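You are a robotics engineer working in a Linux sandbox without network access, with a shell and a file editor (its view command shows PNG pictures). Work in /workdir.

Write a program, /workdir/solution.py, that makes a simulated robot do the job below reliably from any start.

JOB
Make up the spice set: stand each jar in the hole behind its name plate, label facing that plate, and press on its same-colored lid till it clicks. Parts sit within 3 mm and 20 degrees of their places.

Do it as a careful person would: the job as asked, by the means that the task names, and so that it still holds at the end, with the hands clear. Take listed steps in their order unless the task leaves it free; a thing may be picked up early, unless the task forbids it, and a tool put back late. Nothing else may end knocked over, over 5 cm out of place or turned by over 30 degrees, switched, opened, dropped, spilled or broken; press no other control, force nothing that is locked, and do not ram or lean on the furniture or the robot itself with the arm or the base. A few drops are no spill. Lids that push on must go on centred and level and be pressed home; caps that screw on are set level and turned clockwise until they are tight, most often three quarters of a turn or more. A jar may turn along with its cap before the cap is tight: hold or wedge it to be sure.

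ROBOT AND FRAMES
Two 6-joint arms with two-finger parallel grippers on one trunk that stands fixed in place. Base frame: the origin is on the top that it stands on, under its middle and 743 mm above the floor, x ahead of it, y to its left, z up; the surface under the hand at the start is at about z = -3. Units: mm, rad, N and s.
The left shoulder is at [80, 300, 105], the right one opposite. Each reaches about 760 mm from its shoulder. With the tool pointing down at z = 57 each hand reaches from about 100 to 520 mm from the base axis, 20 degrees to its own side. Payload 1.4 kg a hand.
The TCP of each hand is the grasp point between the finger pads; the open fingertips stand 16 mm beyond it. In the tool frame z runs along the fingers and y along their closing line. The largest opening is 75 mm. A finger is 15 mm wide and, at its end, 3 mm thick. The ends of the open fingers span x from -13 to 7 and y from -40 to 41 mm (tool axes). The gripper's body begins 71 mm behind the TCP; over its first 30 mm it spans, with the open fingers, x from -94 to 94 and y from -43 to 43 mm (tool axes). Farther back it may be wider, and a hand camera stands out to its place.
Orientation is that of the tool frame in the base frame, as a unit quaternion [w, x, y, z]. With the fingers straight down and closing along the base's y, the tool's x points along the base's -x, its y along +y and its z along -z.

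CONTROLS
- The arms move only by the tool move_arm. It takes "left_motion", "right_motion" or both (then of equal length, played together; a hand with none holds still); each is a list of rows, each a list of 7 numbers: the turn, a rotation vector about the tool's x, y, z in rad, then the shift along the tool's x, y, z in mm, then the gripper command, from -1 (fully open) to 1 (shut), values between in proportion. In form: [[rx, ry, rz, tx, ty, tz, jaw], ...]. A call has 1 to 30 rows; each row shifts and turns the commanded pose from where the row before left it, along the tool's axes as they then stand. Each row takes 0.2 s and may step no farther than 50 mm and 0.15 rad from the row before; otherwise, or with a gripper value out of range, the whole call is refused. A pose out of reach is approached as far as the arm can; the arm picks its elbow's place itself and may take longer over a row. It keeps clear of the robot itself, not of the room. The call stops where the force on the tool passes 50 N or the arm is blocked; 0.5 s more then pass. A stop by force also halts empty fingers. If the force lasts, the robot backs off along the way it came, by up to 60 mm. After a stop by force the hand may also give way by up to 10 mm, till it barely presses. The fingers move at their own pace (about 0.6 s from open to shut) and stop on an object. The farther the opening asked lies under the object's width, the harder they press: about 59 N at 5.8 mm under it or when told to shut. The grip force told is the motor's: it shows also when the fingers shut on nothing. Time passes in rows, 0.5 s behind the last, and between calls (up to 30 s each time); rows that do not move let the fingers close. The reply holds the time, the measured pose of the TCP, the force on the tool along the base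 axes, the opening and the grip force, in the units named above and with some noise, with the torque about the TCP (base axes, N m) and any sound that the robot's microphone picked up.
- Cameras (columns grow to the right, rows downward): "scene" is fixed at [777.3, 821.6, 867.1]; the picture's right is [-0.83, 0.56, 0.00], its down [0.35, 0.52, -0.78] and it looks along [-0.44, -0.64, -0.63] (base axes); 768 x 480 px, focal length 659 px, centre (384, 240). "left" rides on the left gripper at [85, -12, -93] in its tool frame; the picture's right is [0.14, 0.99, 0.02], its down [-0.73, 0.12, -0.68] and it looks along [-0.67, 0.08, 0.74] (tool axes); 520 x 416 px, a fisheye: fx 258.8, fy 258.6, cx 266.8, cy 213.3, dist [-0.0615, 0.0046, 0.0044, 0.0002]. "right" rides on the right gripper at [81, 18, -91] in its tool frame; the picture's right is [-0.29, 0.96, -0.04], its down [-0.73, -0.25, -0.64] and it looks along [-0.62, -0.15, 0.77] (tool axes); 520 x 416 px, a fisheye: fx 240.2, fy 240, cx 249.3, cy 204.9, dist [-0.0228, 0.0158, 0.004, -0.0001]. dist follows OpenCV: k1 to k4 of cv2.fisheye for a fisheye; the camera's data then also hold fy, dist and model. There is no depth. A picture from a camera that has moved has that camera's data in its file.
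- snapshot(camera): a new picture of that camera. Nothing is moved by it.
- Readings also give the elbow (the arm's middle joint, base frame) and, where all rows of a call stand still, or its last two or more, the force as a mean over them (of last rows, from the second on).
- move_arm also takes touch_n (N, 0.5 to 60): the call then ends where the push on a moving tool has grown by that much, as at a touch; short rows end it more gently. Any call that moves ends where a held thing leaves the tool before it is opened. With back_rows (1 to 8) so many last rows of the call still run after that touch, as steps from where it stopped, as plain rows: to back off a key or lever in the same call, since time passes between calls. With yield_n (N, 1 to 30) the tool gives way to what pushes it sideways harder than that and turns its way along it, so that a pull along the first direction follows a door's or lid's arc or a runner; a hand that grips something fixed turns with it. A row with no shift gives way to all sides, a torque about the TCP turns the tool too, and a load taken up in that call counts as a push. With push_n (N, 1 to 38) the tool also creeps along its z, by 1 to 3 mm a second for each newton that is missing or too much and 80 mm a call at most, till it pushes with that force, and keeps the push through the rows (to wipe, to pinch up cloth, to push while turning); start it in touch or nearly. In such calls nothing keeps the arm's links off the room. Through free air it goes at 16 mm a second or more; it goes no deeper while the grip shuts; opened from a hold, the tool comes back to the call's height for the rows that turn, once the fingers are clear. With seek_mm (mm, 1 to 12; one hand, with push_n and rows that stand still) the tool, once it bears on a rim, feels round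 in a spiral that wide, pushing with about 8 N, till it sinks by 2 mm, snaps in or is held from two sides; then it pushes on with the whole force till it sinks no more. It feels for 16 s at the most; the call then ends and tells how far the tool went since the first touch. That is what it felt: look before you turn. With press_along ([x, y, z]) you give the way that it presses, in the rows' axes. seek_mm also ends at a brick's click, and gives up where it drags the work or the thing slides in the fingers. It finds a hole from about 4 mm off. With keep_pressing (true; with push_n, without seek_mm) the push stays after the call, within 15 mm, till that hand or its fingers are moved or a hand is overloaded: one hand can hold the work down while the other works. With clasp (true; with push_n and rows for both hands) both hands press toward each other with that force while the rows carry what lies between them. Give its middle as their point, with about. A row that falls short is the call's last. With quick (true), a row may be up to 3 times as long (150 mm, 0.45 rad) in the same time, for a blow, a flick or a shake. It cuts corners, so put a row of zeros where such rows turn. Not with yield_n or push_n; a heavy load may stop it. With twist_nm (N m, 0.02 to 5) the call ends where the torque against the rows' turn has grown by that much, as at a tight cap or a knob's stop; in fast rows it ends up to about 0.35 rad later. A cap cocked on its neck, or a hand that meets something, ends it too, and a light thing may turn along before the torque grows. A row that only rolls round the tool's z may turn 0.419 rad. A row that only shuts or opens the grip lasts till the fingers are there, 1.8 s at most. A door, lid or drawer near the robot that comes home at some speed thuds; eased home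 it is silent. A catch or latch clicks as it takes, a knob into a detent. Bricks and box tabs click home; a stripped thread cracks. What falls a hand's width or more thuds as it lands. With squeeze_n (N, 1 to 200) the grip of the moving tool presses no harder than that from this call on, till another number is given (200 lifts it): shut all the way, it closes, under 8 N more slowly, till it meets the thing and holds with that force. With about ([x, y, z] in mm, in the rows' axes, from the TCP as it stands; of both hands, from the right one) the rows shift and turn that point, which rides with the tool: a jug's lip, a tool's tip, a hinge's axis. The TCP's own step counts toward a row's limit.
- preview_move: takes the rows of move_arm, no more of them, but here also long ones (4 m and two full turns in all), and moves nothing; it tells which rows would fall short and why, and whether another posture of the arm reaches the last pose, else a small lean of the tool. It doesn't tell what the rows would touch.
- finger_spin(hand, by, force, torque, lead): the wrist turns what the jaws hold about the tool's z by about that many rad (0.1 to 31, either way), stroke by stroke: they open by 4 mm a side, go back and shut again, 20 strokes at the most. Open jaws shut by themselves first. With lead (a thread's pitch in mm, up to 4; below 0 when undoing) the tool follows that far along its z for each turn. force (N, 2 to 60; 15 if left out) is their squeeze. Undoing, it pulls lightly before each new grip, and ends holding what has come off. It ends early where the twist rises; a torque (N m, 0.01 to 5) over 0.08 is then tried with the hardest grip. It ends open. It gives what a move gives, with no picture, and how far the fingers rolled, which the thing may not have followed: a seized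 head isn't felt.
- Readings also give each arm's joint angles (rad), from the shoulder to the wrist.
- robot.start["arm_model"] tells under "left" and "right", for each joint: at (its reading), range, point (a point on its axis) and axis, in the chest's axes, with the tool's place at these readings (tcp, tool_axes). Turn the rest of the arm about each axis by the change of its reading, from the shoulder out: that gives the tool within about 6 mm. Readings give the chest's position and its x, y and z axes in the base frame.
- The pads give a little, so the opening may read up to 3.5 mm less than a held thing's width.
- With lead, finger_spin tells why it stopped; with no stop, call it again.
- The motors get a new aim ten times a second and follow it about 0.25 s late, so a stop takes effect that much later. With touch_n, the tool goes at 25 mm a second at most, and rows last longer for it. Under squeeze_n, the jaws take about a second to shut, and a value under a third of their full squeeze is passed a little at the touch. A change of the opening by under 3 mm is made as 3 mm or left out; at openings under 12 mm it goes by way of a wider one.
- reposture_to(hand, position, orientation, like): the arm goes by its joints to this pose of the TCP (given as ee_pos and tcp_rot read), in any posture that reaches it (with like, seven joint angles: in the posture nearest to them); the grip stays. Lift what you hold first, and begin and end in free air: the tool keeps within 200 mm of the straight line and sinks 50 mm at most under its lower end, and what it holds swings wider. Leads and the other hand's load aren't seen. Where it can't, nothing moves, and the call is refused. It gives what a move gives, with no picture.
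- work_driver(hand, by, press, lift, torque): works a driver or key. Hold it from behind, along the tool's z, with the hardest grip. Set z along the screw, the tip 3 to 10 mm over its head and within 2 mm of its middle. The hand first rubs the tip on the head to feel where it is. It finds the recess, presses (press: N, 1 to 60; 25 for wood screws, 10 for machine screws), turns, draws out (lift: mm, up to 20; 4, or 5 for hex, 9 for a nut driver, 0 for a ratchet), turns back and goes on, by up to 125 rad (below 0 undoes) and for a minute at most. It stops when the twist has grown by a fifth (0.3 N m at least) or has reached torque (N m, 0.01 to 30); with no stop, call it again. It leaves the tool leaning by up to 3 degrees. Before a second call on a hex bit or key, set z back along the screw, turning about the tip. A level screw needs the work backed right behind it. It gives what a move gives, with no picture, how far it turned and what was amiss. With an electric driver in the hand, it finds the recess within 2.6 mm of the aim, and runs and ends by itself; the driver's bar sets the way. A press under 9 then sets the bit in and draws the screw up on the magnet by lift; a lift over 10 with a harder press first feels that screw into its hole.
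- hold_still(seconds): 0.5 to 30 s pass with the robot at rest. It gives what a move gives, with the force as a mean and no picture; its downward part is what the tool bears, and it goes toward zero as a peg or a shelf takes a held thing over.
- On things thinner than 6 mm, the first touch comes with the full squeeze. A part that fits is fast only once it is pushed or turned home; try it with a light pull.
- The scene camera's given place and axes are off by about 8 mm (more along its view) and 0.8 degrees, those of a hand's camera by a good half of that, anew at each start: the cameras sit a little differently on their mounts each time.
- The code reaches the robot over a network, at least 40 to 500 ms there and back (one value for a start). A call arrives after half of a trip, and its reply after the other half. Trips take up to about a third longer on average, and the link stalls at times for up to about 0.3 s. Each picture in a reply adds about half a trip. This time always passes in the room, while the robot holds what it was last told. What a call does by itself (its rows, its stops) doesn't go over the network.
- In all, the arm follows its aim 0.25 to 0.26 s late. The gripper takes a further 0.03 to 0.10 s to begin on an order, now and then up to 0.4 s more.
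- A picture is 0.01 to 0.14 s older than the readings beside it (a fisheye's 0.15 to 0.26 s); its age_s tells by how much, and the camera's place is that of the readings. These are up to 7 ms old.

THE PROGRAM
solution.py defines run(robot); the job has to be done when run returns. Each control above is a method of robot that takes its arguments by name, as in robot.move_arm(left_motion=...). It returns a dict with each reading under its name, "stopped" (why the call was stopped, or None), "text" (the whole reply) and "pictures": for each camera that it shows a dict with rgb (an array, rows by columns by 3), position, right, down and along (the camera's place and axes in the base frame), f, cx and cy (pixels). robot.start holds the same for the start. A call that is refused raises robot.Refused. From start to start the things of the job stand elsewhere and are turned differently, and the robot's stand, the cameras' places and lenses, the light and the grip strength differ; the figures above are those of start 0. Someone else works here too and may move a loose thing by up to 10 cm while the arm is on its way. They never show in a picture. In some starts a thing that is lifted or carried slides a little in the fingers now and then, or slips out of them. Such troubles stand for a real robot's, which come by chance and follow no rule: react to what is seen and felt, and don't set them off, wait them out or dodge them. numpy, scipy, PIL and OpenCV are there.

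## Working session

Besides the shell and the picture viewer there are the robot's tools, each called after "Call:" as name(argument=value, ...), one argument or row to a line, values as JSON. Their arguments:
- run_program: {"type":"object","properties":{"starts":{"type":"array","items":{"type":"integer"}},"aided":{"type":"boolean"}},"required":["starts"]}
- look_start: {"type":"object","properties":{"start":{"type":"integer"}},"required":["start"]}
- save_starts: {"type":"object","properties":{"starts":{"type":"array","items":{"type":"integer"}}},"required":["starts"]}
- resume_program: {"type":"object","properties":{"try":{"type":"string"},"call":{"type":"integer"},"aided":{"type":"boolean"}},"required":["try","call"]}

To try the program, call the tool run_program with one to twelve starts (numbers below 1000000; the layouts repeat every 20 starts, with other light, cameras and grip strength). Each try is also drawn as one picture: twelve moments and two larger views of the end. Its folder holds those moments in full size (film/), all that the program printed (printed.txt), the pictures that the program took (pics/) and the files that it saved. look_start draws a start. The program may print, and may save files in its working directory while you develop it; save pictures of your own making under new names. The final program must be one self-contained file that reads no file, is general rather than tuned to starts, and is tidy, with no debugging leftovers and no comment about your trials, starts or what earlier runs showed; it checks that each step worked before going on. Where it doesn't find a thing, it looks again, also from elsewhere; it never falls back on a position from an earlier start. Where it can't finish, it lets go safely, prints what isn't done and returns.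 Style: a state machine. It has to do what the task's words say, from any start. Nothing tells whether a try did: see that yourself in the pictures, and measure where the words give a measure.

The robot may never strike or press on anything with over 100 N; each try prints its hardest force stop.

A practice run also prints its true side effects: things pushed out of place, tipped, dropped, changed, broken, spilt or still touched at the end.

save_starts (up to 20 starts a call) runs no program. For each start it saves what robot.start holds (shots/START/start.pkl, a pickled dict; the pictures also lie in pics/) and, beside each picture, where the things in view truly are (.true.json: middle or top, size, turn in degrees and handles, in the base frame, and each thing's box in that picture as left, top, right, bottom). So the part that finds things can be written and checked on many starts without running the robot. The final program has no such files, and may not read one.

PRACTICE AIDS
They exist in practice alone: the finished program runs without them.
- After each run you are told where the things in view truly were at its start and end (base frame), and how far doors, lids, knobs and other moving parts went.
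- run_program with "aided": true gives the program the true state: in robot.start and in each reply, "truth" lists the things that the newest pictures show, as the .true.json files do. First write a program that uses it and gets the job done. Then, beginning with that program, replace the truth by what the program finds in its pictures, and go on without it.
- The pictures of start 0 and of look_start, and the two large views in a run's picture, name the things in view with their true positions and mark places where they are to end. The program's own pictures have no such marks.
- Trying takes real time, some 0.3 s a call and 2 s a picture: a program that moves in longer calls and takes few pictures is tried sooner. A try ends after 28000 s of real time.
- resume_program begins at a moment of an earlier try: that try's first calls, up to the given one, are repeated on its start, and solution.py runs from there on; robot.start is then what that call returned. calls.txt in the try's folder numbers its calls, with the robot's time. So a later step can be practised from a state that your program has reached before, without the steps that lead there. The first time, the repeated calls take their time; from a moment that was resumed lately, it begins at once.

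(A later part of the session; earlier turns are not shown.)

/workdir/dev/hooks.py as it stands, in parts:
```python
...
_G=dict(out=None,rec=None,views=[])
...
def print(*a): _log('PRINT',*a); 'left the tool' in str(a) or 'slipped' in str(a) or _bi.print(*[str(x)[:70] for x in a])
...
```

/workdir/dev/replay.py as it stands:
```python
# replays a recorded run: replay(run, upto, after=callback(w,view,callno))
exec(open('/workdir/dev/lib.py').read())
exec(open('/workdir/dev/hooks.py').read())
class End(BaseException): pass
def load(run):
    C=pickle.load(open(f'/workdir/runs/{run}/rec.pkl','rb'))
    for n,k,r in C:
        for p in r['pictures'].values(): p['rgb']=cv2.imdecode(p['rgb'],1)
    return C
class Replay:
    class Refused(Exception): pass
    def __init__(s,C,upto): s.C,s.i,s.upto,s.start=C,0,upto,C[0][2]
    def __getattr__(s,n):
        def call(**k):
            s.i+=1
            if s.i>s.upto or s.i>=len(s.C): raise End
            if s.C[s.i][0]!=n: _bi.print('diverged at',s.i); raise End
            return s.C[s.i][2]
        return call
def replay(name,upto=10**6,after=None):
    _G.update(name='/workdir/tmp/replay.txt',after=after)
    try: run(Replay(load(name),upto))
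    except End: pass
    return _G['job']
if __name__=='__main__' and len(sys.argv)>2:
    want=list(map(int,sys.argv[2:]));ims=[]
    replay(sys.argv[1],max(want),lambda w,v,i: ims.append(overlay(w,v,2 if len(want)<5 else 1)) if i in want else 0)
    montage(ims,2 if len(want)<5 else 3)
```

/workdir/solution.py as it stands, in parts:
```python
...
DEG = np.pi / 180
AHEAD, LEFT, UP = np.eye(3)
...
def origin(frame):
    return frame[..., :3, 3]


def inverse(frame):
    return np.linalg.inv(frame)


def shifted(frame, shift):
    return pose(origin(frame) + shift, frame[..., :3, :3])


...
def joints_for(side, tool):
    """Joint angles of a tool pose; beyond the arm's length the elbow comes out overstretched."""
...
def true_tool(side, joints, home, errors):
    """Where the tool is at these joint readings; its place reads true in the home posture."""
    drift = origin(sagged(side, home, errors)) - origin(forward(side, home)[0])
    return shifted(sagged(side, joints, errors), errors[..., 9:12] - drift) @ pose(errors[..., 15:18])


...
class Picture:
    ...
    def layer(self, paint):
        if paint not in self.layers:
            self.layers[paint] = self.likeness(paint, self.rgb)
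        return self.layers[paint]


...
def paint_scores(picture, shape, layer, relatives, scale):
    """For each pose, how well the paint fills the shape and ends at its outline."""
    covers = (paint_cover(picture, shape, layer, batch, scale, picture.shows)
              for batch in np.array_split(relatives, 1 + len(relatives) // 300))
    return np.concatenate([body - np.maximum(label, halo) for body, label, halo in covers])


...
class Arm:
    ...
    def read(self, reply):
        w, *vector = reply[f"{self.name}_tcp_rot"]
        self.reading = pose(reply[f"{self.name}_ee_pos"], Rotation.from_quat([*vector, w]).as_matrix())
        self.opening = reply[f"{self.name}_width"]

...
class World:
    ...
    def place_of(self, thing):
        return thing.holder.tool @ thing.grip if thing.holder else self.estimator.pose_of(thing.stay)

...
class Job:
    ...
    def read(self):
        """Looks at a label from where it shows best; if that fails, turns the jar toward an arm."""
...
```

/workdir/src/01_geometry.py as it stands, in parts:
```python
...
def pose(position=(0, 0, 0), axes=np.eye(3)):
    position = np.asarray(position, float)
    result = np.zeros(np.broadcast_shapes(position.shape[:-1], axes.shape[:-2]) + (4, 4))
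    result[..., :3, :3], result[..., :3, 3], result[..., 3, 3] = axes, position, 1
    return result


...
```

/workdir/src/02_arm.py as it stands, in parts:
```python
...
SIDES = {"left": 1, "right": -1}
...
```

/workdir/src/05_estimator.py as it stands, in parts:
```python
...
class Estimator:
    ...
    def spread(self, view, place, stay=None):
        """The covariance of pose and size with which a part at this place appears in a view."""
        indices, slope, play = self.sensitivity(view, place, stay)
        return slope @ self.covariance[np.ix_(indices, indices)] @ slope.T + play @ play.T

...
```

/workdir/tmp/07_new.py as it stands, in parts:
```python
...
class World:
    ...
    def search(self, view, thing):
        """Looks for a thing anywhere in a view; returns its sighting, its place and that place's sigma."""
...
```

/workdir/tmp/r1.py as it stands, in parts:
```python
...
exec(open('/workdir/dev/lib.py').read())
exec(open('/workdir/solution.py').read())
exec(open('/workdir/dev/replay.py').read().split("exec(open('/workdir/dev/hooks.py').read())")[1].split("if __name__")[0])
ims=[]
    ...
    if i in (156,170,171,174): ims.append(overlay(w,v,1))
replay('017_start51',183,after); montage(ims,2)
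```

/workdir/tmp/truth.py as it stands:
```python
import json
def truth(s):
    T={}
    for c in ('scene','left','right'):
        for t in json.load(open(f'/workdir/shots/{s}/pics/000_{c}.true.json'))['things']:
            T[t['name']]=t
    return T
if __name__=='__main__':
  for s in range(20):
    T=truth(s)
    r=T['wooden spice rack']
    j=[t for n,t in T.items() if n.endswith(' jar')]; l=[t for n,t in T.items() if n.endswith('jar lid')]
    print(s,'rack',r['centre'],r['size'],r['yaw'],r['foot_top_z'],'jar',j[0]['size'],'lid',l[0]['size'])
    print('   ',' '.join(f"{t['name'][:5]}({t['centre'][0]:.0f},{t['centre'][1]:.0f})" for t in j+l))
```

View /workdir/tmp/a.png

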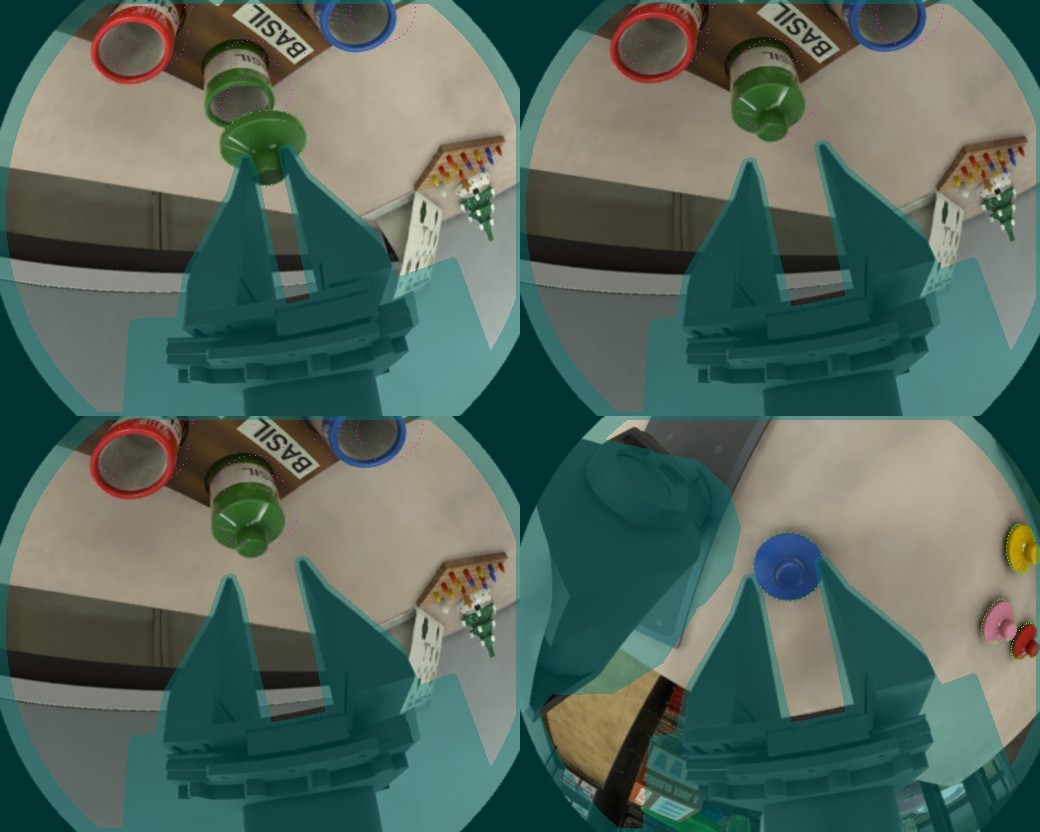

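```bash
cd /workdir && cat src/05_estimator.py; cat > tmp/r2.py <<'EOF'
import sys
exec(open('/workdir/dev/lib.py').read())
exec(open('/workdir/solution.py').read())
exec(open('/workdir/dev/replay.py').read().split("exec(open('/workdir/dev/hooks.py').read())")[1].split("if __name")[0])
from scipy.optimize import minimize
ims=[]
def after(w,v,i):
    a=w.arms['right']
    if _G['rec'].calls[-1][1].get('camera')=='right':
        sd=np.sqrt(np.diag(w.estimator.covariance))[a.errors]
        _bi.print(i,len(v.sightings),a.play,w.estimator.values[a.errors][:9]/DEG,w.estimator.values[a.errors][9:12],joints_for(-1,a.reading))
    if i in (156,170):
        J=joints_for(-1,a.reading); E=w.estimator.values[a.errors]
        _bi.print('spread',np.sqrt(np.diag(w.estimator.spread(v,w.place_of(w.jars[0]),w.jars[0].stay))))
        def cam(dj): return shifted(true_tool(-1,J+dj,a.home,E),w.estimator.values[w.estimator.stand]*UP)@a.mount
        def sc(C): return sum(paint_scores(v.picture,t.shape,v.picture.layer(t.paint),inverse(C)@w.place_of(t),w.scale) for t in w.jars if t.paint in('green','red','blue'))
        for j in range(6):
            D=np.arange(-8,8,.2)*DEG; s=sc(cam(np.outer(D,np.eye(6)[j]))); _bi.print('   joint',j,D[s.argmax()]/DEG,s.max())
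        rng=np.random.default_rng(0); m=np.zeros(6)
        for sg in (2,2,1.5,1,1,.7,.5,.3,.2):
            D=m+rng.normal(0,sg*DEG,(3000,6)); s=sc(cam(D)); m=D[np.argsort(-s)[:15]].mean(0)
        _bi.print('   all',m/DEG,s.max(),origin(cam(m)@inverse(a.mount)))
replay('017_start51',400,after)
EOF
python3 tmp/r2.py
```

```text
# --------------------------------------------------------------------------------------------
# One least-squares estimate of the parts' places and of the errors of arms and cameras
# --------------------------------------------------------------------------------------------

MOUNT_SIGMA = np.r_[3.0, 3.0, 6.0, np.full(3, 0.4 * DEG)]
SCENE_SIGMA = np.r_[8.0, 8.0, 16.0, np.full(3, 0.8 * DEG)]
VIEW_SIGMA = np.r_[JOINT_PLAY, np.full(3, 0.2), np.full(3, 0.04 * DEG)]


class View:
    """A picture with the unknowns that its camera's pose depends on."""

    def __init__(self, picture, unknowns, placing):
        self.picture, self.unknowns, self.placing = picture, unknowns, placing
        self.sightings = []
        self.steady = self.camera = self.slopes = None

    def linearise(self, values):
        """Finds the camera's pose without play, and how unknowns and play move it."""
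        count = len(self.unknowns)
        point = np.r_[values[self.unknowns], np.zeros(len(VIEW_SIGMA))]
        trials = point + np.vstack([np.zeros(len(point)), 1e-4 * np.eye(len(point))])
        poses = self.placing(trials[:, :count], trials[:, count:count + 6]) @ step(trials[:, count + 6:])
        slopes = difference(poses[0], poses[1:]).T / 1e-4
        self.steady, self.slopes = poses[0], (slopes[:, :count], slopes[:, count:] * VIEW_SIGMA)


class Estimator:
    """The latest views are solved afresh each time; older ones are folded into the prior."""
    WINDOW = 10

    def __init__(self):
        self.values, self.moment = np.zeros(0), np.zeros(0)
        self.information, self.covariance = np.zeros((0, 0)), np.zeros((0, 0))
        self.views = []
        self.stand, self.size = self.add([5.0, 1.0], [6.0, 0.06])

    @property
    def scale(self):
        return self.values[self.size]

    def add(self, mean, sigma):
        """Adds unknowns and returns their indices."""
        mean, variance = np.asarray(mean, float), np.square(sigma)
        indices = len(self.values) + np.arange(len(mean))
        self.values, self.moment = np.r_[self.values, mean], np.r_[self.moment, mean / variance]
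        self.information, self.covariance = (np.pad(matrix, (0, len(mean)))
                                             for matrix in (self.information, self.covariance))
        self.information[indices, indices], self.covariance[indices, indices] = 1 / variance, variance
        return indices

    def constrain(self, indices, slope, residual):
        """Adds the cost |residual + slope (unknowns - their present values)|^2 for good."""
        self.information[np.ix_(indices, indices)] += slope.T @ slope
        self.moment[indices] += slope.T @ (slope @ self.values[indices] - residual)

    def pose_of(self, stay):
        anchor, indices = stay
        return anchor @ step(self.values[indices])

    def sensitivity(self, view, place, stay):
        """Which unknowns change the pose and size of a part in a view, how, and how play does."""
        carry = np.vstack([-adjoint(inverse(place) @ view.steady), np.zeros(6)])
        indices = np.r_[view.unknowns, stay[1] if stay else [], self.size].astype(int)
        slope = np.hstack([carry @ view.slopes[0], np.eye(7)[:, 0 if stay else 6:]])
        return indices, slope, carry @ view.slopes[1]

    def spread(self, view, place, stay=None):
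        """The covariance of pose and size with which a part at this place appears in a view."""
        indices, slope, play = self.sensitivity(view, place, stay)
        return slope @ self.covariance[np.ix_(indices, indices)] @ slope.T + play @ play.T

    def misfit(self, view, stay, sighting):
        relative = inverse(view.steady) @ self.pose_of(stay)
        change = np.r_[difference(sighting.relative, relative), self.scale - sighting.scale]
        return sighting.residual + sighting.slope @ change

    def surprise(self, view, stay, sighting):
        """The chi-square of a sighting against what is known."""
        misfit = self.misfit(view, stay, sighting)
        spread = sighting.slope @ self.spread(view, self.pose_of(stay), stay) @ sighting.slope.T
        return misfit @ np.linalg.solve(np.eye(7) + spread, misfit)

    def equations(self, view):
        """A view's cost with the joints' play eliminated; also places its camera."""
        view.linearise(self.values)
        slopes, plays = np.zeros((len(view.sightings), 7, len(self.values))), []
        for rows, (stay, sighting) in zip(slopes, view.sightings):
            indices, slope, play = self.sensitivity(view, self.pose_of(stay), stay)
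            rows[:, indices] = sighting.slope @ slope
            plays.append(sighting.slope @ play)
        slope, play = np.concatenate(slopes), np.concatenate(plays)
        misfit = np.concatenate([self.misfit(view, *entry) for entry in view.sightings])
        root = np.linalg.inv(np.linalg.cholesky(np.eye(len(misfit)) + play @ play.T))
        view.camera = view.steady @ step(-view.slopes[1] @ play.T @ root.T @ root @ misfit)
        indices = np.flatnonzero(slope.any(0))
        return indices, root @ slope[:, indices], root @ misfit

    def solve(self):
        information, moment = self.information.copy(), self.moment.copy()
        for view in self.views:
            indices, slope, residual = self.equations(view)
            information[np.ix_(indices, indices)] += slope.T @ slope
            moment[indices] += slope.T @ (slope @ self.values[indices] - residual)
        self.covariance = np.linalg.inv(information)
        self.values = self.covariance @ moment

    def absorb(self, view):
        if not view.sightings:
            return
        if view not in self.views:
            self.views.append(view)
        if len(self.views) > self.WINDOW:
            self.constrain(*self.equations(self.views.pop(0)))
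        self.solve()
        self.equations(view)


16 4 [-0.38 -0.13 -0.1 ] [-0.26 -0.22 -0.09  4.09  0.69 -3.03  0.38  2.18  3.52] [ 0.1   0.22 -0.22] [-0.03 -0.17  1.85  1.27 -0.07  0.44]
18 4 [-0.04 -0.33 -0.1 ] [-0.2  -0.32 -0.29  4.48  0.5  -2.73  0.38  2.28  3.57] [ 0.11  0.26 -0.26] [ 0.13 -0.28  1.74  1.3   0.05 -0.17]
20 6 [-0.19 -0.11 -0.02] [-0.14 -0.4  -0.1   4.36  0.71 -2.62  0.37  2.13  3.59] [ 0.09  0.18 -0.36] [ 0.27 -0.26  1.95  1.34  0.09 -1.08]
22 6 [-0.26 -0.12  0.02] [-0.12 -0.4   0.    4.48  0.8  -2.51  0.44  2.05  3.69] [ 0.07  0.09 -0.31] [ 0.69  0.15  1.61  1.3  -0.   -1.62]
24 7 [-0.37  0.33  0.09] [-0.1  -0.29 -0.01  4.55  0.81 -2.59  0.45  2.19  3.66] [ 0.06  0.14 -0.18] [ 0.63  0.26  1.29  1.23 -0.01  0.04]
26 6 [-0.35  0.15 -0.17] [-0.09 -0.24 -0.14  4.75  0.84 -2.68  0.46  2.01  3.68] [ 0.05  0.12 -0.18] [ 0.51  0.18  1.6   1.29 -0.01  1.51]
149 7 [0.45 0.07 0.08] [-0.09 -0.26 -0.38  4.96  0.83 -2.63  0.48  2.06  3.67] [-0.29  0.2  -0.2 ] [ 0.28 -0.61  2.49  1.3   0.4  -1.79]
156 0 [0. 0. 0.] [-0.09 -0.26 -0.38  4.96  0.83 -2.63  0.48  2.06  3.67] [-0.29  0.2  -0.2 ] [ 0.7   0.83  0.57  1.24 -0.01  0.05]
spread [0.96 1.39 0.78 0.   0.   0.   0.  ]
   joint 0 1.6000000000000085 1.0881815210794707
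   joint 1 4.600000000000012 0.17139112890624714
   joint 2 5.800000000000011 0.6254736283139872
   joint 3 6.600000000000012 0.5513690366921643
   joint 4 2.8000000000000096 0.7596447988972409
   joint 5 4.400000000000011 0.7501320107358271
   all [ 0.82 -0.03 -0.58  1.66  1.24 -0.13] 2.215671757973124 [451.2   30.98 147.14]
170 0 [0. 0. 0.] [-0.09 -0.26 -0.38  4.96  0.83 -2.63  0.48  2.06  3.67] [-0.29  0.2  -0.2 ] [ 0.7   0.83  0.58  1.22 -0.01  0.05]
spread [0.96 1.39 0.78 0.   0.   0.   0.  ]
   joint 0 1.4000000000000092 1.141688944339322
   joint 1 1.2000000000000082 0.3884085280358339
   joint 2 -0.19999999999999307 0.3106279159817509
   joint 3 -0.5999999999999934 0.2854631064515005
   joint 4 2.20000000000001 0.9923910680376391
   joint 5 3.800000000000012 1.2108540158622985
   all [ 0.51 -0.07 -0.9   1.66  0.92  0.68] 2.2809815375917717 [457.11  29.58 144.52]
171 0 [0. 0. 0.] [-0.09 -0.26 -0.38  4.96  0.83 -2.63  0.48  2.06  3.67] [-0.29  0.2  -0.2 ] [ 0.7   0.83  0.58  1.22 -0.01  0.05]
174 4 [-0.13 -0.13 -0.19] [-0.07 -0.29 -0.5   5.11  0.77 -2.59  0.49  1.95  3.73] [-0.29  0.24 -0.28] [-0.52 -0.31  2.44  1.23  0.1   0.39]
182 5 [ 0.17 -0.68  0.23] [-0.05 -0.3  -0.66  5.28  0.79 -2.55  0.43  1.68  3.44] [-0.41  0.08 -0.25] [0.68 0.64 0.99 1.35 0.29 1.91]
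192 6 [ 0.79 -0.85 -0.01] [-0.07 -0.37 -0.69  5.32  0.83 -2.56  0.43  1.56  3.24] [-0.43 -0.04 -0.32] [0.68 0.61 1.03 1.3  0.3  1.92]
194 3 [-0.5   0.54  0.19] [-0.07 -0.4  -0.46  5.11  0.86 -2.59  0.42  1.64  3.61] [-0.47 -0.01 -0.37] [ 0.18  0.35  1.65  1.12 -0.3   1.78]
203 6 [ 0.51 -1.23 -0.68] [-0.08 -0.44 -0.56  5.19  0.87 -2.59  0.47  1.61  3.75] [-0.49 -0.12 -0.42] [ 0.62  0.62  0.92  1.25 -0.12  0.38]
216 6 [ 0.19 -0.51  0.22] [-0.08 -0.48 -0.61  5.23  0.9  -2.6   0.45  1.54  4.01] [-0.51 -0.21 -0.41] [ 0.62  0.61  0.95  1.22 -0.11  0.39]
218 6 [ 0.21 -0.45 -0.09] [-0.1  -0.41 -0.6   5.24  0.92 -2.62  0.45  1.58  4.09] [-0.51 -0.24 -0.36] [ 1.33  0.14  1.9   0.87 -0.11  0.67]
224 7 [-0.62  0.84 -0.1 ] [-0.09 -0.39 -0.59  5.21  0.93 -2.63  0.44  1.57  4.04] [-0.52 -0.23 -0.36] [ 0.79  0.5   1.09  1.29 -0.02  0.11]
235 8 [ 0.21 -0.03  0.46] [-0.09 -0.4  -0.58  5.2   0.91 -2.63  0.45  1.56  4.01] [-0.52 -0.25 -0.37] [ 0.8   0.48  1.14  1.25 -0.02  0.11]
237 7 [-0.29  0.61  0.1 ] [-0.08 -0.41 -0.57  5.19  0.91 -2.63  0.45  1.57  3.96] [-0.52 -0.22 -0.36] [ 0.44  0.05  2.01  0.83 -0.   -0.04]
246 7 [ 0.21 -1.11 -0.28] [-0.09 -0.42 -0.58  5.2   0.9  -2.63  0.46  1.59  3.95] [-0.5  -0.29 -0.37] [ 0.49  0.46  1.16  1.28  0.03 -0.16]
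256 7 [ 0.04 -0.97  0.66] [-0.09 -0.44 -0.56  5.19  0.9  -2.61  0.47  1.63  3.89] [-0.48 -0.31 -0.36] [ 0.5   0.44  1.2   1.24  0.02 -0.17]
258 2 [-0.55  1.15 -0.17] [-0.08 -0.45 -0.5   5.14  0.88 -2.6   0.47  1.71  3.79] [-0.5  -0.29 -0.39] [ 0.2   0.06  1.99  0.95  0.14 -1.14]
268 4 [ 0.23 -0.44  0.47] [-0.08 -0.48 -0.5   5.14  0.87 -2.59  0.49  1.7   3.72] [-0.48 -0.3  -0.4 ] [ 0.7   0.21  1.5   1.19  0.03 -0.2 ]
278 5 [ 0.09 -0.34  0.59] [-0.07 -0.51 -0.5   5.14  0.85 -2.57  0.51  1.72  3.68] [-0.45 -0.3  -0.4 ] [ 0.7   0.18  1.56  1.13  0.03 -0.19]
The spice set is made up.
```

```bash
cd /workdir && cat > tmp/r3.py <<'EOF'
import pickle,glob,re,numpy as np
np.set_printoptions(precision=2,suppress=True,linewidth=200)
rows=[]
for f in sorted(glob.glob('runs/01[2-7]*/rec.pkl')):
    C=pickle.load(open(f,'rb')); L={int(m[1]):m for m in re.finditer(r'LOOK #(\d+) (\w+) n=(\d+)(.*)',open(f[:-7]+'out.txt').read())}
    last=None
    for i,(n,k,r) in enumerate(C):
        if 'time' in r: last=r
        if n=='snapshot' and k['camera']!='scene' and i in L:
            e=re.search(r'HELD.*?err\[(.*?)\]',L[i][4]); h=k['camera']
            rows.append((f[5:-8],i,h,np.array(last[h+'_joint angles']),int(L[i][3]),np.array(e[1].split(),float) if e else None,last[h+'_ee_pos']))
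pickle.dump(rows,open('tmp/looks.pkl','wb'))
print(len(rows))
for r in sorted(rows,key=lambda r:r[3][3])[:45]: print(*r)
EOF
python3 tmp/r3.py
```

```text
2811
014_start19 210 right [ 0.52  0.96  0.    0.37  1.3   1.57 -0.07] 4 None [529.8, -36.1, 139.4]
016_start30 71 left [0.42 0.99 0.   0.38 1.48 1.65 0.35] 6 None [514.2, 96.1, 117.2]
016_start30 90 left [ 0.66  0.99  0.    0.4   1.47  1.53 -0.03] 10 None [448.7, -9.0, 108.6]
017_start35 74 left [0.99 0.95 0.   0.44 1.39 1.79 0.54] 8 None [352.3, -123.7, 122.9]
016_start30 62 left [0.42 0.96 0.   0.46 1.44 1.66 0.34] 4 [-1.2 -0.5  0.8] [513.7, 97.4, 109.5]
017_start35 66 left [1.   0.96 0.   0.47 1.4  1.81 0.55] 6 [-0.7  0.2  0.2] [349.6, -120.0, 111.5]
017_start50 84 left [ 0.66  0.96  0.    0.47  1.43  1.53 -0.04] 7 [-0.6 -0.5  1.3] [448.0, -6.8, 108.6]
017_start50 90 left [ 0.66  0.93  0.    0.47  1.42  1.54 -0.04] 8 None [448.4, -9.0, 120.3]
015_start22 92 left [0.56 1.01 0.   0.47 0.91 1.58 0.11] 0 [ 4.3 -1.5  3.5] [580.6, -25.2, 120.3]
015_start22 131 left [0.55 0.97 0.   0.48 1.28 2.05 0.96] 1 [ 3.3 -1.   1.3] [549.8, 54.3, 114.7]
015_start22 339 right [0.48 0.93 0.   0.48 1.   1.59 0.07] 4 None [585.2, -27.4, 156.1]
016_start16 131 left [ 0.46  0.98  0.    0.48  1.25  1.11 -0.71] 6 None [525.1, 12.3, 111.6]
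015_start24 402 right [ 0.65  0.96  0.    0.5   1.29  1.49 -0.23] 7 None [475.2, 20.5, 105.0]
014_start15 59 left [1.04 0.95 0.   0.5  1.42 2.01 0.91] 4 [0.1 1.  0.7] [350.0, -118.1, 106.6]
017_start53 52 left [ 0.72  0.94  0.    0.51  1.33  1.21 -0.73] 7 None [429.9, -69.2, 113.9]
017_start42 244 right [ 0.46  0.9   0.    0.52  0.99  1.51 -0.03] 4 [-0.7 -1.2  1.1] [582.4, -29.0, 156.5]
014_start19 130 right [ 0.47  0.97  0.    0.53  1.22  1.3  -0.58] 4 None [534.9, -35.2, 99.5]
014_start16 242 right [ 0.39  0.86  0.    0.53  1.33  1.26 -0.61] 6 None [527.0, -77.7, 146.2]
016_start32 83 left [ 0.59  0.92  0.    0.53  1.41  1.49 -0.39] 6 None [471.4, 28.2, 112.4]
017_start38 51 left [ 0.85  0.95  0.    0.53  1.07  1.32 -0.38] 7 None [417.9, -146.5, 120.6]
016_start30 81 left [ 0.66  0.92  0.    0.54  1.39  1.54 -0.03] 9 [-0.2  0.   0.5] [446.8, -7.5, 111.2]
017_start42 155 left [0.49 0.91 0.   0.54 1.19 1.81 0.59] 4 None [552.7, 55.8, 125.8]
016_start28 202 right [0.85 1.02 0.   0.54 0.82 1.68 0.06] 6 None [482.2, 157.5, 102.4]
016_start16 124 left [ 0.45  0.96  0.    0.55  1.23  1.1  -0.71] 4 [ 0.5  0.6 -0.1] [523.5, 18.7, 105.1]
015_start24 392 right [ 0.65  0.93  0.    0.55  1.29  1.47 -0.23] 4 [-0.1 -0.3 -0.2] [470.4, 17.2, 104.9]
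015_start22 329 right [0.48 0.9  0.   0.55 0.97 1.6  0.07] 5 [-0.1 -0.3  0.9] [582.4, -30.7, 149.3]
016_start22 261 right [ 0.46  0.9   0.    0.56  0.97  1.51 -0.04] 5 [-0.1 -0.6  1.4] [583.0, -30.3, 149.5]
015_start22 354 right [ 0.63  0.83  0.    0.56  1.22  1.35 -0.32] 6 None [476.0, 30.2, 157.7]
016_start32 64 left [0.84 0.92 0.   0.56 1.28 1.75 0.37] 7 None [416.5, -79.7, 112.4]
017_start38 110 left [1.13 0.89 0.   0.56 1.39 1.61 0.2 ] 9 None [267.0, -146.9, 117.4]
017_start51 156 right [0.7  0.83 0.   0.56 1.24 1.58 0.05] 0 [11.2 -5.  -0.1] [459.0, 40.2, 154.7]
016_start28 150 right [0.73 0.87 0.   0.56 1.32 1.59 0.01] 5 [-0.3 -0.7 -0.2] [438.8, 37.6, 127.9]
017_start41 57 left [0.85 0.89 0.   0.56 1.35 1.7  0.5 ] 7 None [391.2, -81.1, 119.4]
017_start35 91 left [ 0.69  0.89  0.    0.56  1.38  1.3  -0.69] 9 None [438.0, -32.3, 120.6]
016_start30 53 left [0.57 0.92 0.   0.56 1.12 1.61 0.13] 5 None [528.3, 3.4, 118.1]
014_start18 41 left [ 0.84  0.95  0.    0.57  1.06  1.3  -0.41] 5 [ 0.2  0.7 -0.2] [421.1, -141.8, 110.6]
014_start15 67 left [1.03 0.91 0.   0.57 1.35 1.98 0.91] 6 None [353.6, -125.8, 113.6]
015_start22 139 left [0.54 0.93 0.   0.57 1.2  2.04 0.96] 3 None [554.6, 53.7, 112.6]
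016_start28 173 right [ 0.71  0.89  0.    0.57  1.32  1.44 -0.51] 5 [ 0.2 -1.3 -0.4] [446.3, 34.0, 115.3]
017_start51 170 right [0.7  0.83 0.   0.58 1.22 1.58 0.05] 0 None [462.2, 40.2, 149.9]
017_start51 171 right [0.7  0.83 0.   0.58 1.22 1.58 0.05] 0 None [462.2, 40.2, 149.9]
015_start26 99 right [ 0.41  0.98  0.    0.58  1.19  0.9  -1.01] 6 None [533.8, -15.4, 93.2]
014_start21 31 left [-0.11  0.93  0.    0.58  1.28  1.54 -0.09] 2 None [570.5, 354.1, 97.0]
017_start42 255 right [ 0.46  0.89  0.    0.58  0.94  1.51 -0.03] 4 None [585.6, -29.3, 148.4]
014_start13 39 left [ 0.71  0.91  0.    0.58  1.31  1.22 -0.73] 4 [-0.5  0.5  1.6] [432.6, -61.4, 107.5]
```

```bash
cd /workdir && cp solution.py tmp/sol017.py && cat > tmp/r4.py <<'EOF'
import sys
RUN=sys.argv[1]
exec(open('/workdir/dev/lib.py').read())
exec(open('/workdir/tmp/sol017.py').read())
exec(open('/workdir/dev/replay.py').read().split("exec(open('/workdir/dev/hooks.py').read())")[1].split("if __name")[0])
rows=[]
def after(w,v,i):
    a=w.arms.get(_G['rec'].calls[-1][1].get('camera'))
    if a:
        T=shifted(a.tool,-w.estimator.values[w.estimator.stand]*UP-a.play)
        rows.append((RUN,i,a.name,len(v.sightings),a.play,joints_for(a.side,a.reading),joints_for(a.side,T),w.estimator.values[a.errors][3:6]/DEG))
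replay(RUN,1000,after); pickle.dump(rows,open(f'/workdir/tmp/play_{RUN}.pkl','wb'))
EOF
ls runs | grep ^017 | xargs -P2 -n1 python3 tmp/r4.py >/dev/null; python3 - <<'EOF'
import pickle,glob,numpy as np
np.set_printoptions(precision=2,suppress=True,linewidth=200)
R=sum([pickle.load(open(f,'rb')) for f in glob.glob('/workdir/tmp/play_*.pkl')],[])
for r in sorted(R,key=lambda r:r[6][2])[:24]: print(*r)
print()
for r in sorted(R,key=lambda r:-np.linalg.norm(r[4]))[:14]: print(*r)
EOF
```

```text
017_start51 156 right 0 [0. 0. 0.] [ 0.7   0.83  0.57  1.24 -0.01  0.05] [ 0.68  1.02  0.22  1.47  0.01 -0.01] [ 4.96  0.83 -2.63]
017_start51 170 right 0 [0. 0. 0.] [ 0.7   0.83  0.58  1.22 -0.01  0.05] [ 0.68  1.03  0.22  1.46  0.01 -0.02] [ 4.96  0.83 -2.63]
017_start51 171 right 0 [0. 0. 0.] [ 0.7   0.83  0.58  1.22 -0.01  0.05] [ 0.68  1.03  0.22  1.46  0.01 -0.02] [ 4.96  0.83 -2.63]
017_start42 155 left 4 [-1.84 -1.59 -0.99] [-0.49  0.91  0.54  1.18  0.24 -0.59] [-0.49  1.08  0.23  1.37  0.26 -0.52] [2.3  0.62 3.22]
017_start53 52 left 7 [-0.42 -0.1  -0.08] [-0.72  0.93  0.53  1.33 -0.36  0.73] [-0.74  1.05  0.31  1.46 -0.3   0.74] [2.19 2.44 0.29]
017_start41 31 left 1 [-0.85  0.05 -0.71] [ 0.11  0.92  0.6   1.27 -0.04  0.08] [ 0.11  1.06  0.35  1.44 -0.03  0.09] [2.65 0.43 1.02]
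017_start41 57 left 7 [-0.47 -0.53  0.43] [-0.85  0.89  0.56  1.35  0.12 -0.5 ] [-0.84  0.98  0.41  1.47  0.14 -0.47] [2.79 0.41 1.03]
017_start42 244 right 4 [ 0.15 -0.29  0.02] [ 0.46  0.91  0.51  0.99  0.07 -0.03] [ 0.47  0.96  0.41  1.06  0.03 -0.03] [ 1.5  -1.59  0.53]
017_start42 194 left 6 [-0.14 -0.02 -0.24] [-0.58  0.85  0.6   1.33  0.08 -0.39] [-0.58  0.96  0.42  1.46  0.1  -0.33] [2.37 0.61 3.23]
017_start41 47 left 6 [-0.58 -0.51 -0.09] [-0.86  0.88  0.61  1.34  0.12 -0.5 ] [-0.84  0.97  0.47  1.45  0.13 -0.47] [2.75 0.39 1.01]
017_start42 187 left 3 [0.07 0.58 0.2 ] [-0.57  0.84  0.64  1.33  0.07 -0.39] [-0.58  0.94  0.48  1.44  0.09 -0.33] [2.33 0.63 3.23]
017_start53 42 left 4 [ 0.4   0.79 -0.14] [-0.71  0.9   0.62  1.29 -0.36  0.74] [-0.73  0.98  0.48  1.38 -0.29  0.75] [2.04 2.44 0.3 ]
017_start38 51 left 7 [ 0.45  0.68 -0.29] [-0.85  0.96  0.51  1.09 -0.26  0.38] [-0.85  0.98  0.49  1.11 -0.25  0.39] [1.24 0.06 0.03]
017_start42 255 right 4 [0.28 0.79 0.68] [ 0.46  0.89  0.58  0.93  0.06 -0.03] [ 0.47  0.94  0.49  1.    0.03 -0.03] [ 1.31 -1.6   0.54]
017_start50 90 left 8 [ 0.2  -0.11  0.17] [-0.66  0.92  0.49  1.41 -0.03  0.03] [-0.67  0.92  0.49  1.41 -0.02  0.05] [-0.15  0.6   1.14]
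017_start50 84 left 7 [0.19 0.25 0.04] [-0.66  0.95  0.48  1.42 -0.04  0.04] [-0.67  0.95  0.49  1.41 -0.02  0.05] [-0.09  0.6   1.13]
017_start38 110 left 9 [-0.83 -0.6   0.46] [-1.13  0.9   0.55  1.39  0.04 -0.2 ] [-1.13  0.91  0.54  1.41  0.04 -0.2 ] [1.12 0.14 0.1 ]
017_start42 147 left 3 [-1.01 -1.52 -0.29] [-0.49  0.86  0.69  1.1   0.26 -0.59] [-0.5   0.95  0.54  1.21  0.28 -0.52] [2.14 0.63 3.22]
017_start41 111 left 6 [-0.65 -1.16  0.01] [-0.43  0.89  0.72  1.15 -0.25  0.56] [-0.42  0.99  0.55  1.28 -0.24  0.58] [2.82 0.41 1.  ]
017_start37 67 left 6 [ 0.61  0.36 -0.2 ] [-1.11  0.89  0.67  1.25 -0.66  1.1 ] [-1.09  0.96  0.57  1.36 -0.65  1.17] [ 3.54 -0.45  2.27]
017_start42 221 left 7 [-0.54 -1.67 -0.25] [-0.39  0.79  0.72  1.06 -0.33  0.42] [-0.39  0.87  0.59  1.17 -0.31  0.48] [2.57 0.62 3.3 ]
017_start50 185 right 5 [ 0.69 -1.13 -0.05] [ 0.65  0.84  0.64  1.06 -0.26  0.25] [ 0.62  0.87  0.59  1.11 -0.21  0.31] [2.23 2.28 4.41]
017_start42 93 right 3 [ 0.38 -0.52  0.52] [ 0.41  0.89  0.66  0.88  0.32 -0.35] [ 0.42  0.93  0.59  0.93  0.28 -0.35] [ 1.51 -1.6   0.57]
017_start35 74 left 8 [ 0.07 -0.53  0.13] [-1.    0.95  0.43  1.4   0.22 -0.54] [-1.01  0.87  0.6   1.29  0.23 -0.57] [-2.03 -0.69 -0.87]

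017_start42 155 left 4 [-1.84 -1.59 -0.99] [-0.49  0.91  0.54  1.18  0.24 -0.59] [-0.49  1.08  0.23  1.37  0.26 -0.52] [2.3  0.62 3.22]
017_start37 205 right 1 [ 0.6  -1.98  0.16] [ 0.21  0.85  0.89  1.06 -0.1   0.35] [ 0.21  0.94  0.74  1.18 -0.12  0.38] [ 2.89 -1.51  2.27]
017_start42 147 left 3 [-1.01 -1.52 -0.29] [-0.49  0.86  0.69  1.1   0.26 -0.59] [-0.5   0.95  0.54  1.21  0.28 -0.52] [2.14 0.63 3.22]
017_start38 42 left 5 [ 1.34  1.17 -0.11] [-0.84  0.93  0.63  1.03 -0.26  0.38] [-0.84  0.95  0.6   1.06 -0.26  0.39] [1.09 0.07 0.02]
017_start42 221 left 7 [-0.54 -1.67 -0.25] [-0.39  0.79  0.72  1.06 -0.33  0.42] [-0.39  0.87  0.59  1.17 -0.31  0.48] [2.57 0.62 3.3 ]
017_start42 105 right 2 [-0.84  1.29 -0.38] [0.49 0.75 0.89 1.08 0.   0.09] [ 0.49  0.77  0.85  1.12 -0.03  0.1 ] [ 1.5  -1.6   0.58]
017_start50 102 left 8 [-1.21 -0.91 -0.41] [-0.8   0.6   1.11  1.16  0.02 -0.14] [-0.81  0.6   1.12  1.15  0.04 -0.13] [-0.18  0.58  1.13]
017_start39 211 right 5 [ 0.77 -1.17  0.68] [ 0.59  0.77  0.81  1.02 -0.34  0.43] [ 0.59  0.73  0.9   0.96 -0.32  0.46] [-1.43  1.6   1.78]
017_start50 205 right 6 [ 1.04 -0.94 -0.56] [ 0.84  0.82  0.63  1.14 -0.14  0.1 ] [ 0.81  0.84  0.61  1.18 -0.1   0.16] [2.26 2.26 4.35]
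017_start51 203 right 6 [ 0.51 -1.23 -0.68] [ 0.62  0.62  0.92  1.25 -0.12  0.38] [ 0.59  0.71  0.8   1.37 -0.1   0.32] [ 5.19  0.87 -2.59]
017_start38 120 left 1 [-0.29 -1.45 -0.11] [-0.23  0.69  0.92  1.35  0.2  -0.9 ] [-0.23  0.7   0.9   1.37  0.2  -0.9 ] [1.06 0.16 0.06]
017_start37 29 right 7 [ 0.98 -1.09  0.03] [ 1.29  0.27  1.64  1.22 -0.49  1.63] [ 1.27  0.28  1.65  1.25 -0.53  1.63] [ 3.31 -1.5   2.35]
017_start39 221 right 5 [ 1.06 -0.92 -0.2 ] [ 0.4   0.76  0.8   1.12 -0.22  0.32] [ 0.4   0.71  0.89  1.06 -0.2   0.35] [-1.55  1.6   1.77]
017_start50 216 right 6 [ 1.1  -0.51  0.67] [ 0.85  0.75  0.75  1.06 -0.13  0.1 ] [ 0.81  0.77  0.74  1.1  -0.09  0.16] [2.27 2.23 4.34]
```

```bash
cd /workdir && grep "out of reach" runs/01[2-7]*/out.txt | sed 's/runs.//; s/.out.txt: *//; s/hand out of reach, approached as far as the arm can//; s/(1 is at the shoulder)//g; s/F \[.*\] w//' | cut -c1-190 | head -50; grep -n "joint_room\|JOINT_LOW" src/*.py; python3 - <<'EOF'
import pickle
s=pickle.load(open('/workdir/shots/0/start.pkl','rb')); 
for j in s['arm_model']['left']['joints'] if 'joints' in s['arm_model']['left'] else [s['arm_model']['left']]: print(j)
EOF
```

```text
014_start11#151 r 24 rows t297 [174.3 -243.9 96.7]  74.9  right : row 21 (row 21: the arm would meet the robot's body; short by 14.0 mm and 0.052 rad)
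015_start1#211 l 2 rows t412 [176.7 -112.4 113.6]  60.2  left : row 1 (row 1: the arm can't take that pose from this posture; short by 0.0 mm and 0.07 rad)
015_start1#337 r 30 rows t672 [153.5 -255.2 139.3]  33.5  right : row 24 (row 24: the arm would meet the robot's body; short by 4.0 mm and 0.017 rad)
015_start1#353 r 13 rows t703 [154.7 -270.2 143.1]  17.0  right : row 10 (row 10: joint 4 at its end ; short by 11.0 mm and 0.035 rad)
015_start22#570 r 2 rows t1326 [357.7 -508.0 157.2]  74.6  right : row 1 (row 1: the arm can't take that pose from this posture; short by 0.0 mm and 0.052 rad)
016_start22#43 l 28 rows t110 [199.6 201.3 135.6]  46.4  left : row 3 (row 3: joint 6 at its end ; short by 13.0 mm and 0.07 rad)
016_start22#45 l 4 rows t113 [199.5 200.1 141.2]  46.4  left : row 2 (row 2: joint 6 at its end ; short by 7.0 mm and 0.035 rad)
016_start30#89 l 7 rows t188 [448.7 -9.0 108.6]  65.1  left : row 5 (row 5: joint 4 at its end ; short by 4.0 mm and 0.0 rad)
016_start32#380 r 30 rows t862 [174.4 -328.1 176.2]  74.8  right : row 1 (row 1: the arm can't take that pose from this posture; short by 9.0 mm and 0.035 rad)
016_start32#382 r 30 rows t864 [173.9 -326.7 175.8]  74.8  right : row 1 (row 1: the arm can't take that pose from this posture; short by 8.0 mm and 0.017 rad)
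016_start32#384 r 30 rows t868 [136.7 -327.2 188.9]  74.8  right : row 5 (row 5: joint 4 at its end ; short by 9.0 mm and 0.017 rad)
016_start32#386 r 30 rows t870 [134.9 -329.5 192.1]  74.8  right : row 1 (row 1: joint 4 at its end ; short by 7.0 mm and 0.017 rad)
016_start32#388 r 30 rows t872 [133.6 -330.4 192.2]  74.8  right : row 1 (row 1: joint 4 at its end ; short by 8.0 mm and 0.017 rad)
016_start32#390 r 30 rows t875 [132.0 -334.7 202.2]  74.8  right : row 2 (row 2: joint 4 at its end ; short by 9.0 mm and 0.017 rad)
016_start32#392 r 30 rows t877 [133.8 -330.2 204.5]  74.8  right : row 1 (row 1: joint 4 at its end ; short by 4.0 mm and 0.017 rad)
016_start32#394 r 30 rows t880 [134.2 -329.7 204.6]  74.8  right : row 1 (row 1: joint 4 at its end ; short by 9.0 mm and 0.07 rad)
016_start32#396 r 30 rows t882 [147.1 -323.2 215.9]  74.8  right : row 3 (row 3: joint 4 at its end ; short by 11.0 mm and 0.035 rad)
016_start32#398 r 30 rows t885 [147.1 -323.3 215.9]  74.8  right : row 1 (row 1: joint 4 at its end ; short by 9.0 mm and 0.017 rad)
016_start32#400 r 30 rows t887 [145.8 -322.5 216.0]  74.8  right : row 1 (row 1: joint 4 at its end ; short by 6.0 mm and 0.0 rad)
016_start32#402 r 30 rows t890 [139.4 -326.4 222.9]  74.8  right : row 2 (row 2: joint 4 at its end ; short by 9.0 mm and 0.017 rad)
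016_start32#404 r 30 rows t892 [138.9 -326.2 223.1]  74.8  right : row 1 (row 1: joint 4 at its end ; short by 10.0 mm and 0.035 rad)
016_start32#406 r 30 rows t895 [134.9 -339.8 211.6]  74.8  right : row 3 (row 3: joint 4 at its end ; short by 11.0 mm and 0.017 rad)
016_start32#408 r 30 rows t897 [133.0 -340.8 211.5]  74.8  right : row 1 (row 1: joint 4 at its end ; short by 7.0 mm and 0.017 rad)
016_start32#410 r 30 rows t900 [122.3 -329.7 182.3]  74.8  right : row 4 (row 4: the arm would meet the robot's body; short by 6.0 mm and 0.017 rad)
016_start32#412 r 30 rows t903 [157.1 -325.9 189.2]  74.8  right : row 5 (row 5: joint 4 at its end ; short by 12.0 mm and 0.017 rad)
016_start32#414 r 30 rows t906 [147.7 -325.3 186.2]  74.8  right : row 2 (row 2: joint 4 at its end ; short by 8.0 mm and 0.035 rad)
016_start32#416 r 30 rows t908 [147.7 -325.2 186.2]  74.8  right : row 1 (row 1: joint 4 at its end ; short by 9.0 mm and 0.017 rad)
016_start32#418 r 30 rows t911 [147.9 -324.4 186.6]  74.8  right : row 1 (row 1: joint 4 at its end ; short by 10.0 mm and 0.017 rad)
016_start32#420 r 30 rows t913 [146.3 -324.5 188.9]  74.8  right : row 1 (row 1: joint 4 at its end ; short by 7.0 mm and 0.017 rad)
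016_start32#422 r 30 rows t916 [151.1 -325.2 183.7]  74.8  right : row 2 (row 2: joint 4 at its end ; short by 11.0 mm and 0.035 rad)
016_start32#424 r 30 rows t918 [140.3 -328.1 202.2]  74.8  right : row 3 (row 3: joint 4 at its end ; short by 8.0 mm and 0.017 rad)
016_start32#426 r 30 rows t921 [137.8 -327.6 202.2]  74.8  right : row 1 (row 1: joint 4 at its end ; short by 9.0 mm and 0.017 rad)
016_start32#428 r 30 rows t923 [137.7 -327.1 206.2]  74.8  right : row 1 (row 1: joint 4 at its end ; short by 6.0 mm and 0.017 rad)
016_start32#430 r 30 rows t926 [154.9 -327.4 203.8]  74.8  right : row 3 (row 3: joint 4 at its end ; short by 9.0 mm and 0.052 rad)
016_start32#431 r 30 rows t928 [152.0 -327.4 195.2]  74.8  right : row 1 (row 1: joint 4 at its end ; short by 21.0 mm and 0.052 rad)
017_start42#42 l 28 rows t107 [199.1 205.6 131.8]  46.6  left : row 3 (row 3: joint 6 at its end ; short by 13.0 mm and 0.07 rad)
017_start42#44 l 4 rows t110 [199.2 203.3 140.3]  46.6  left : row 2 (row 2: joint 6 at its end ; short by 9.0 mm and 0.052 rad)
src/02_arm.py:8:JOINT_LOW = np.array([-2.0, -0.9, 0.40, -1.535, -1.535, -2.059])
src/02_arm.py:63:def joint_room(side, tool):
src/02_arm.py:66:    return np.minimum(joints - JOINT_LOW, JOINT_HIGH - joints).min(-1)
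src/08_planner.py:103:        room = np.min([joint_room(arm.side, arm.reading_for(shifted(tools[within], up * UP))) for up in (0, rise)], 0)
src/08_planner.py:187:            tools = tools[joint_room(arm.side, tools) > 0.1]
src/08_planner.py:219:            room = np.minimum(joints - JOINT_LOW, JOINT_HIGH - joints)[:, :5].min(1)
src/08_planner.py:226:                              JOINT_LOW + 0.03, JOINT_HIGH - 0.03) for tool in (arm.tool, goal))
src/09_controls.py:86:            aims.append(forward(arm.side, np.clip(joints + force * give, JOINT_LOW, JOINT_HIGH))[0])
{'at': [0.00681, 0.44611, 0.0, 1.33064, 1.40324, 1.56748, 0.00873], 'range': [[-2.58309, 3.01942], [-1.53589, 2.05949], [0.0, 0.0], [0.03491, 3.05433], [-1.53589, 1.53589], [0.03491, 3.10669], [-2.05949, 2.05949]], 'point': [[60.0, 300.0, -40.9], [80.0, 299.8, 0.0], [80.0, 299.8, 0.0], [193.9, 299.1, 238.2], [446.0, 297.4, 246.8], [482.6, 297.2, 171.3], [441.8, 297.3, 137.6]], 'axis': [[0.0, 0.0, -1.0], [0.0067, 1.0, 0.0], [0.0, 0.0, 0.0], [0.0067, 1.0, 0.0], [0.0067, 1.0, 0.0], [0.9992, -0.0067, -0.0384], [0.0384, 0.003, 0.9993]], 'slides': [False, False, False, False, False, False, False], 'tcp': [392.8, 296.8, 8.4], 'tool_axes': [[-0.9993, -0.0019, 0.0384], [-0.002, 1.0, -0.0029], [-0.0384, -0.003, -0.9993]]}
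```

```bash
cd /workdir && python3 - <<'EOF'
exec(open('/workdir/dev/lib.py').read())
for r,cs in (('017_start42',(42,44)),('016_start22',(43,45)),('016_start30',(89,)),('015_start1',(353,)),('016_start32',(384,386,392,400,416,426))):
    C=pickle.load(open(f'runs/{r}/rec.pkl','rb'))
    for c in cs:
        h='left' if 'left_motion' in C[c][1] else 'right'; rep=C[c][2]
        w,*v=rep[h+'_tcp_rot']; P=pose(rep[h+'_ee_pos'],Rotation.from_quat([*v,w]).as_matrix())
        print(r,c,rep[h+'_joint angles'],joints_for(SIDES[h],P))
R=sum([pickle.load(open(f,'rb')) for f in glob.glob('/workdir/tmp/play_*.pkl')],[])
for k in (3,5):
  print(k)
  for r in sorted(R,key=lambda r:-abs(r[6][k]))[:5]: print(*r)
  for r in sorted(R,key=lambda r:-abs(r[5][k]))[:3]: print(*r)
EOF
grep -v "^    #" runs/016_start32/out.txt | grep -B8 -A8 -m1 "fell short" | cut -c1-170
```

```text
017_start42 42 [0.031, -0.553, 0.0, 2.278, 1.466, 0.784, -2.049] [-0.03 -0.55  2.28  1.47 -0.79  2.05]
017_start42 44 [0.023, -0.585, 0.0, 2.267, 1.477, 0.761, -2.051] [-0.02 -0.58  2.27  1.48 -0.81  2.05]
016_start22 43 [0.038, -0.569, 0.0, 2.278, 1.459, 0.763, -2.044] [-0.04 -0.57  2.28  1.46 -0.81  2.04]
016_start22 45 [0.028, -0.588, 0.0, 2.271, 1.468, 0.745, -2.059] [-0.03 -0.59  2.27  1.47 -0.83  2.06]
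016_start30 89 [0.66, 0.993, 0.0, 0.398, 1.466, 1.531, -0.028] [-0.66  0.99  0.41  1.46 -0.04  0.03]
015_start1 353 [-0.405, -0.607, 0.0, 2.222, 1.522, 1.236, 0.246] [-0.41 -0.61  2.22  1.52  0.34  0.25]
016_start32 384 [-0.239, -1.244, 0.0, 2.178, 1.522, 1.363, -1.405] [ 2.9  -0.78  2.22  2.39 -0.21  1.73]
016_start32 386 [-0.236, -1.234, 0.0, 2.161, 1.531, 1.382, -1.393] [ 2.9  -0.78  2.21  2.39 -0.19  1.74]
016_start32 392 [-0.154, -1.211, 0.0, 2.11, 1.534, 1.429, -1.3] [ 2.99 -0.75  2.15  2.44 -0.14  1.84]
016_start32 400 [-0.358, -1.148, 0.0, 2.065, 1.534, 1.264, -1.414] [ 2.77 -0.76  2.1   2.49 -0.31  1.72]
016_start32 416 [-0.611, -1.262, 0.0, 2.217, 1.531, 1.141, -1.693] [ 2.52 -0.8   2.26  2.34 -0.43  1.44]
016_start32 426 [-0.246, -1.232, 0.0, 2.133, 1.527, 1.36, -1.438] [ 2.89 -0.75  2.18  2.42 -0.21  1.7 ]
3
017_start52 127 left 7 [-0.05 -0.15  0.  ] [-0.71  0.75  0.84  1.53 -0.26  1.42] [-0.71  0.71  0.91  1.48 -0.28  1.4 ] [-0.87 -2.39 -0.88]
017_start51 182 right 5 [ 0.17 -0.68  0.23] [0.68 0.64 0.99 1.35 0.29 1.91] [0.65 0.72 0.89 1.47 0.3  1.84] [ 5.28  0.79 -2.55]
017_start51 156 right 0 [0. 0. 0.] [ 0.7   0.83  0.57  1.24 -0.01  0.05] [ 0.68  1.02  0.22  1.47  0.01 -0.01] [ 4.96  0.83 -2.63]
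017_start41 57 left 7 [-0.47 -0.53  0.43] [-0.85  0.89  0.56  1.35  0.12 -0.5 ] [-0.84  0.98  0.41  1.47  0.14 -0.47] [2.79 0.41 1.03]
017_start53 52 left 7 [-0.42 -0.1  -0.08] [-0.72  0.93  0.53  1.33 -0.36  0.73] [-0.74  1.05  0.31  1.46 -0.3   0.74] [2.19 2.44 0.29]
017_start52 127 left 7 [-0.05 -0.15  0.  ] [-0.71  0.75  0.84  1.53 -0.26  1.42] [-0.71  0.71  0.91  1.48 -0.28  1.4 ] [-0.87 -2.39 -0.88]
017_start52 120 left 7 [ 0.64  0.48 -0.13] [-0.7   0.72  0.91  1.48 -0.26  1.42] [-0.7   0.69  0.97  1.43 -0.29  1.4 ] [-0.84 -2.38 -0.89]
017_start50 34 left 6 [0.4  0.2  0.11] [-0.07 -0.41  2.29  1.43 -0.52  1.86] [-0.1  -0.43  2.3   1.41 -0.51  1.85] [0.09 0.66 1.18]
5
017_start42 35 left 5 [ 0.2  -0.23  0.07] [-0.2  -0.32  2.28  1.42 -0.67  1.94] [-0.22 -0.29  2.26  1.42 -0.65  1.98] [2.61 0.66 3.22]
017_start39 171 left 5 [ 0.22 -0.1  -0.  ] [-0.2   0.35  1.56  1.35 -0.41  1.9 ] [-0.2   0.38  1.52  1.39 -0.39  1.92] [2.01 0.39 1.59]
017_start41 197 right 9 [0.4  0.05 0.04] [ 1.18  0.61  1.07  1.31 -0.32 -1.9 ] [ 1.17  0.61  1.08  1.32 -0.31 -1.92] [ 2.46  0.65 -0.1 ]
017_start41 186 right 8 [ 0.19  0.17 -0.03] [ 1.18  0.65  0.97  1.39 -0.29 -1.9 ] [ 1.16  0.65  0.99  1.4  -0.29 -1.92] [ 2.44  0.62 -0.07]
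017_start38 181 right 2 [0.19 0.11 0.1 ] [-0.22 -0.43  2.39  1.23 -0.26  1.84] [-0.2  -0.39  2.37  1.25 -0.28  1.9 ] [ 3.3  -1.69  3.56]
017_start42 35 left 5 [ 0.2  -0.23  0.07] [-0.2  -0.32  2.28  1.42 -0.67  1.94] [-0.22 -0.29  2.26  1.42 -0.65  1.98] [2.61 0.66 3.22]
017_start51 192 right 6 [ 0.79 -0.85 -0.01] [0.68 0.61 1.03 1.3  0.3  1.92] [0.65 0.69 0.94 1.42 0.31 1.85] [ 5.32  0.83 -2.56]
017_start51 182 right 5 [ 0.17 -0.68  0.23] [0.68 0.64 0.99 1.35 0.29 1.91] [0.65 0.72 0.89 1.47 0.3  1.84] [ 5.28  0.79 -2.55]
STATE choose #374 t842 
STATE search #374 t842 blue jar
  LOOK #376 right n=1 LOST rack ; MISSED green jar err[9.4 -49.3 -3.0] lean 5/0; MISSED red jar err[-9.3 -13.8 0.5] lean 3/0; OFF yellow jar err[-24.8 29.5 -3.2] lean 2/0
  LOOK #377 scene n=3 OFF green jar err[-109.0 598.0 212.3] lean 19/0; OFF red jar err[-149.0 360.3 -42.9] lean 54/0; OFF yellow jar err[-23.5 472.4 48.0] lean 47/0; FOUN
STATE choose #377 t849 
STATE search #377 t849 rack
PRINT search: zero-size array to reduction operation maximum which has no identity
STATE recover #377 t849 
PRINT recover: the arm fell short
STATE recover #380 t862 
PRINT recover: the arm fell short
STATE recover #382 t864 
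PRINT recover: the arm fell short
STATE recover #384 t868 
PRINT recover: the arm fell short
STATE recover #386 t870 
PRINT recover: the arm fell short
```

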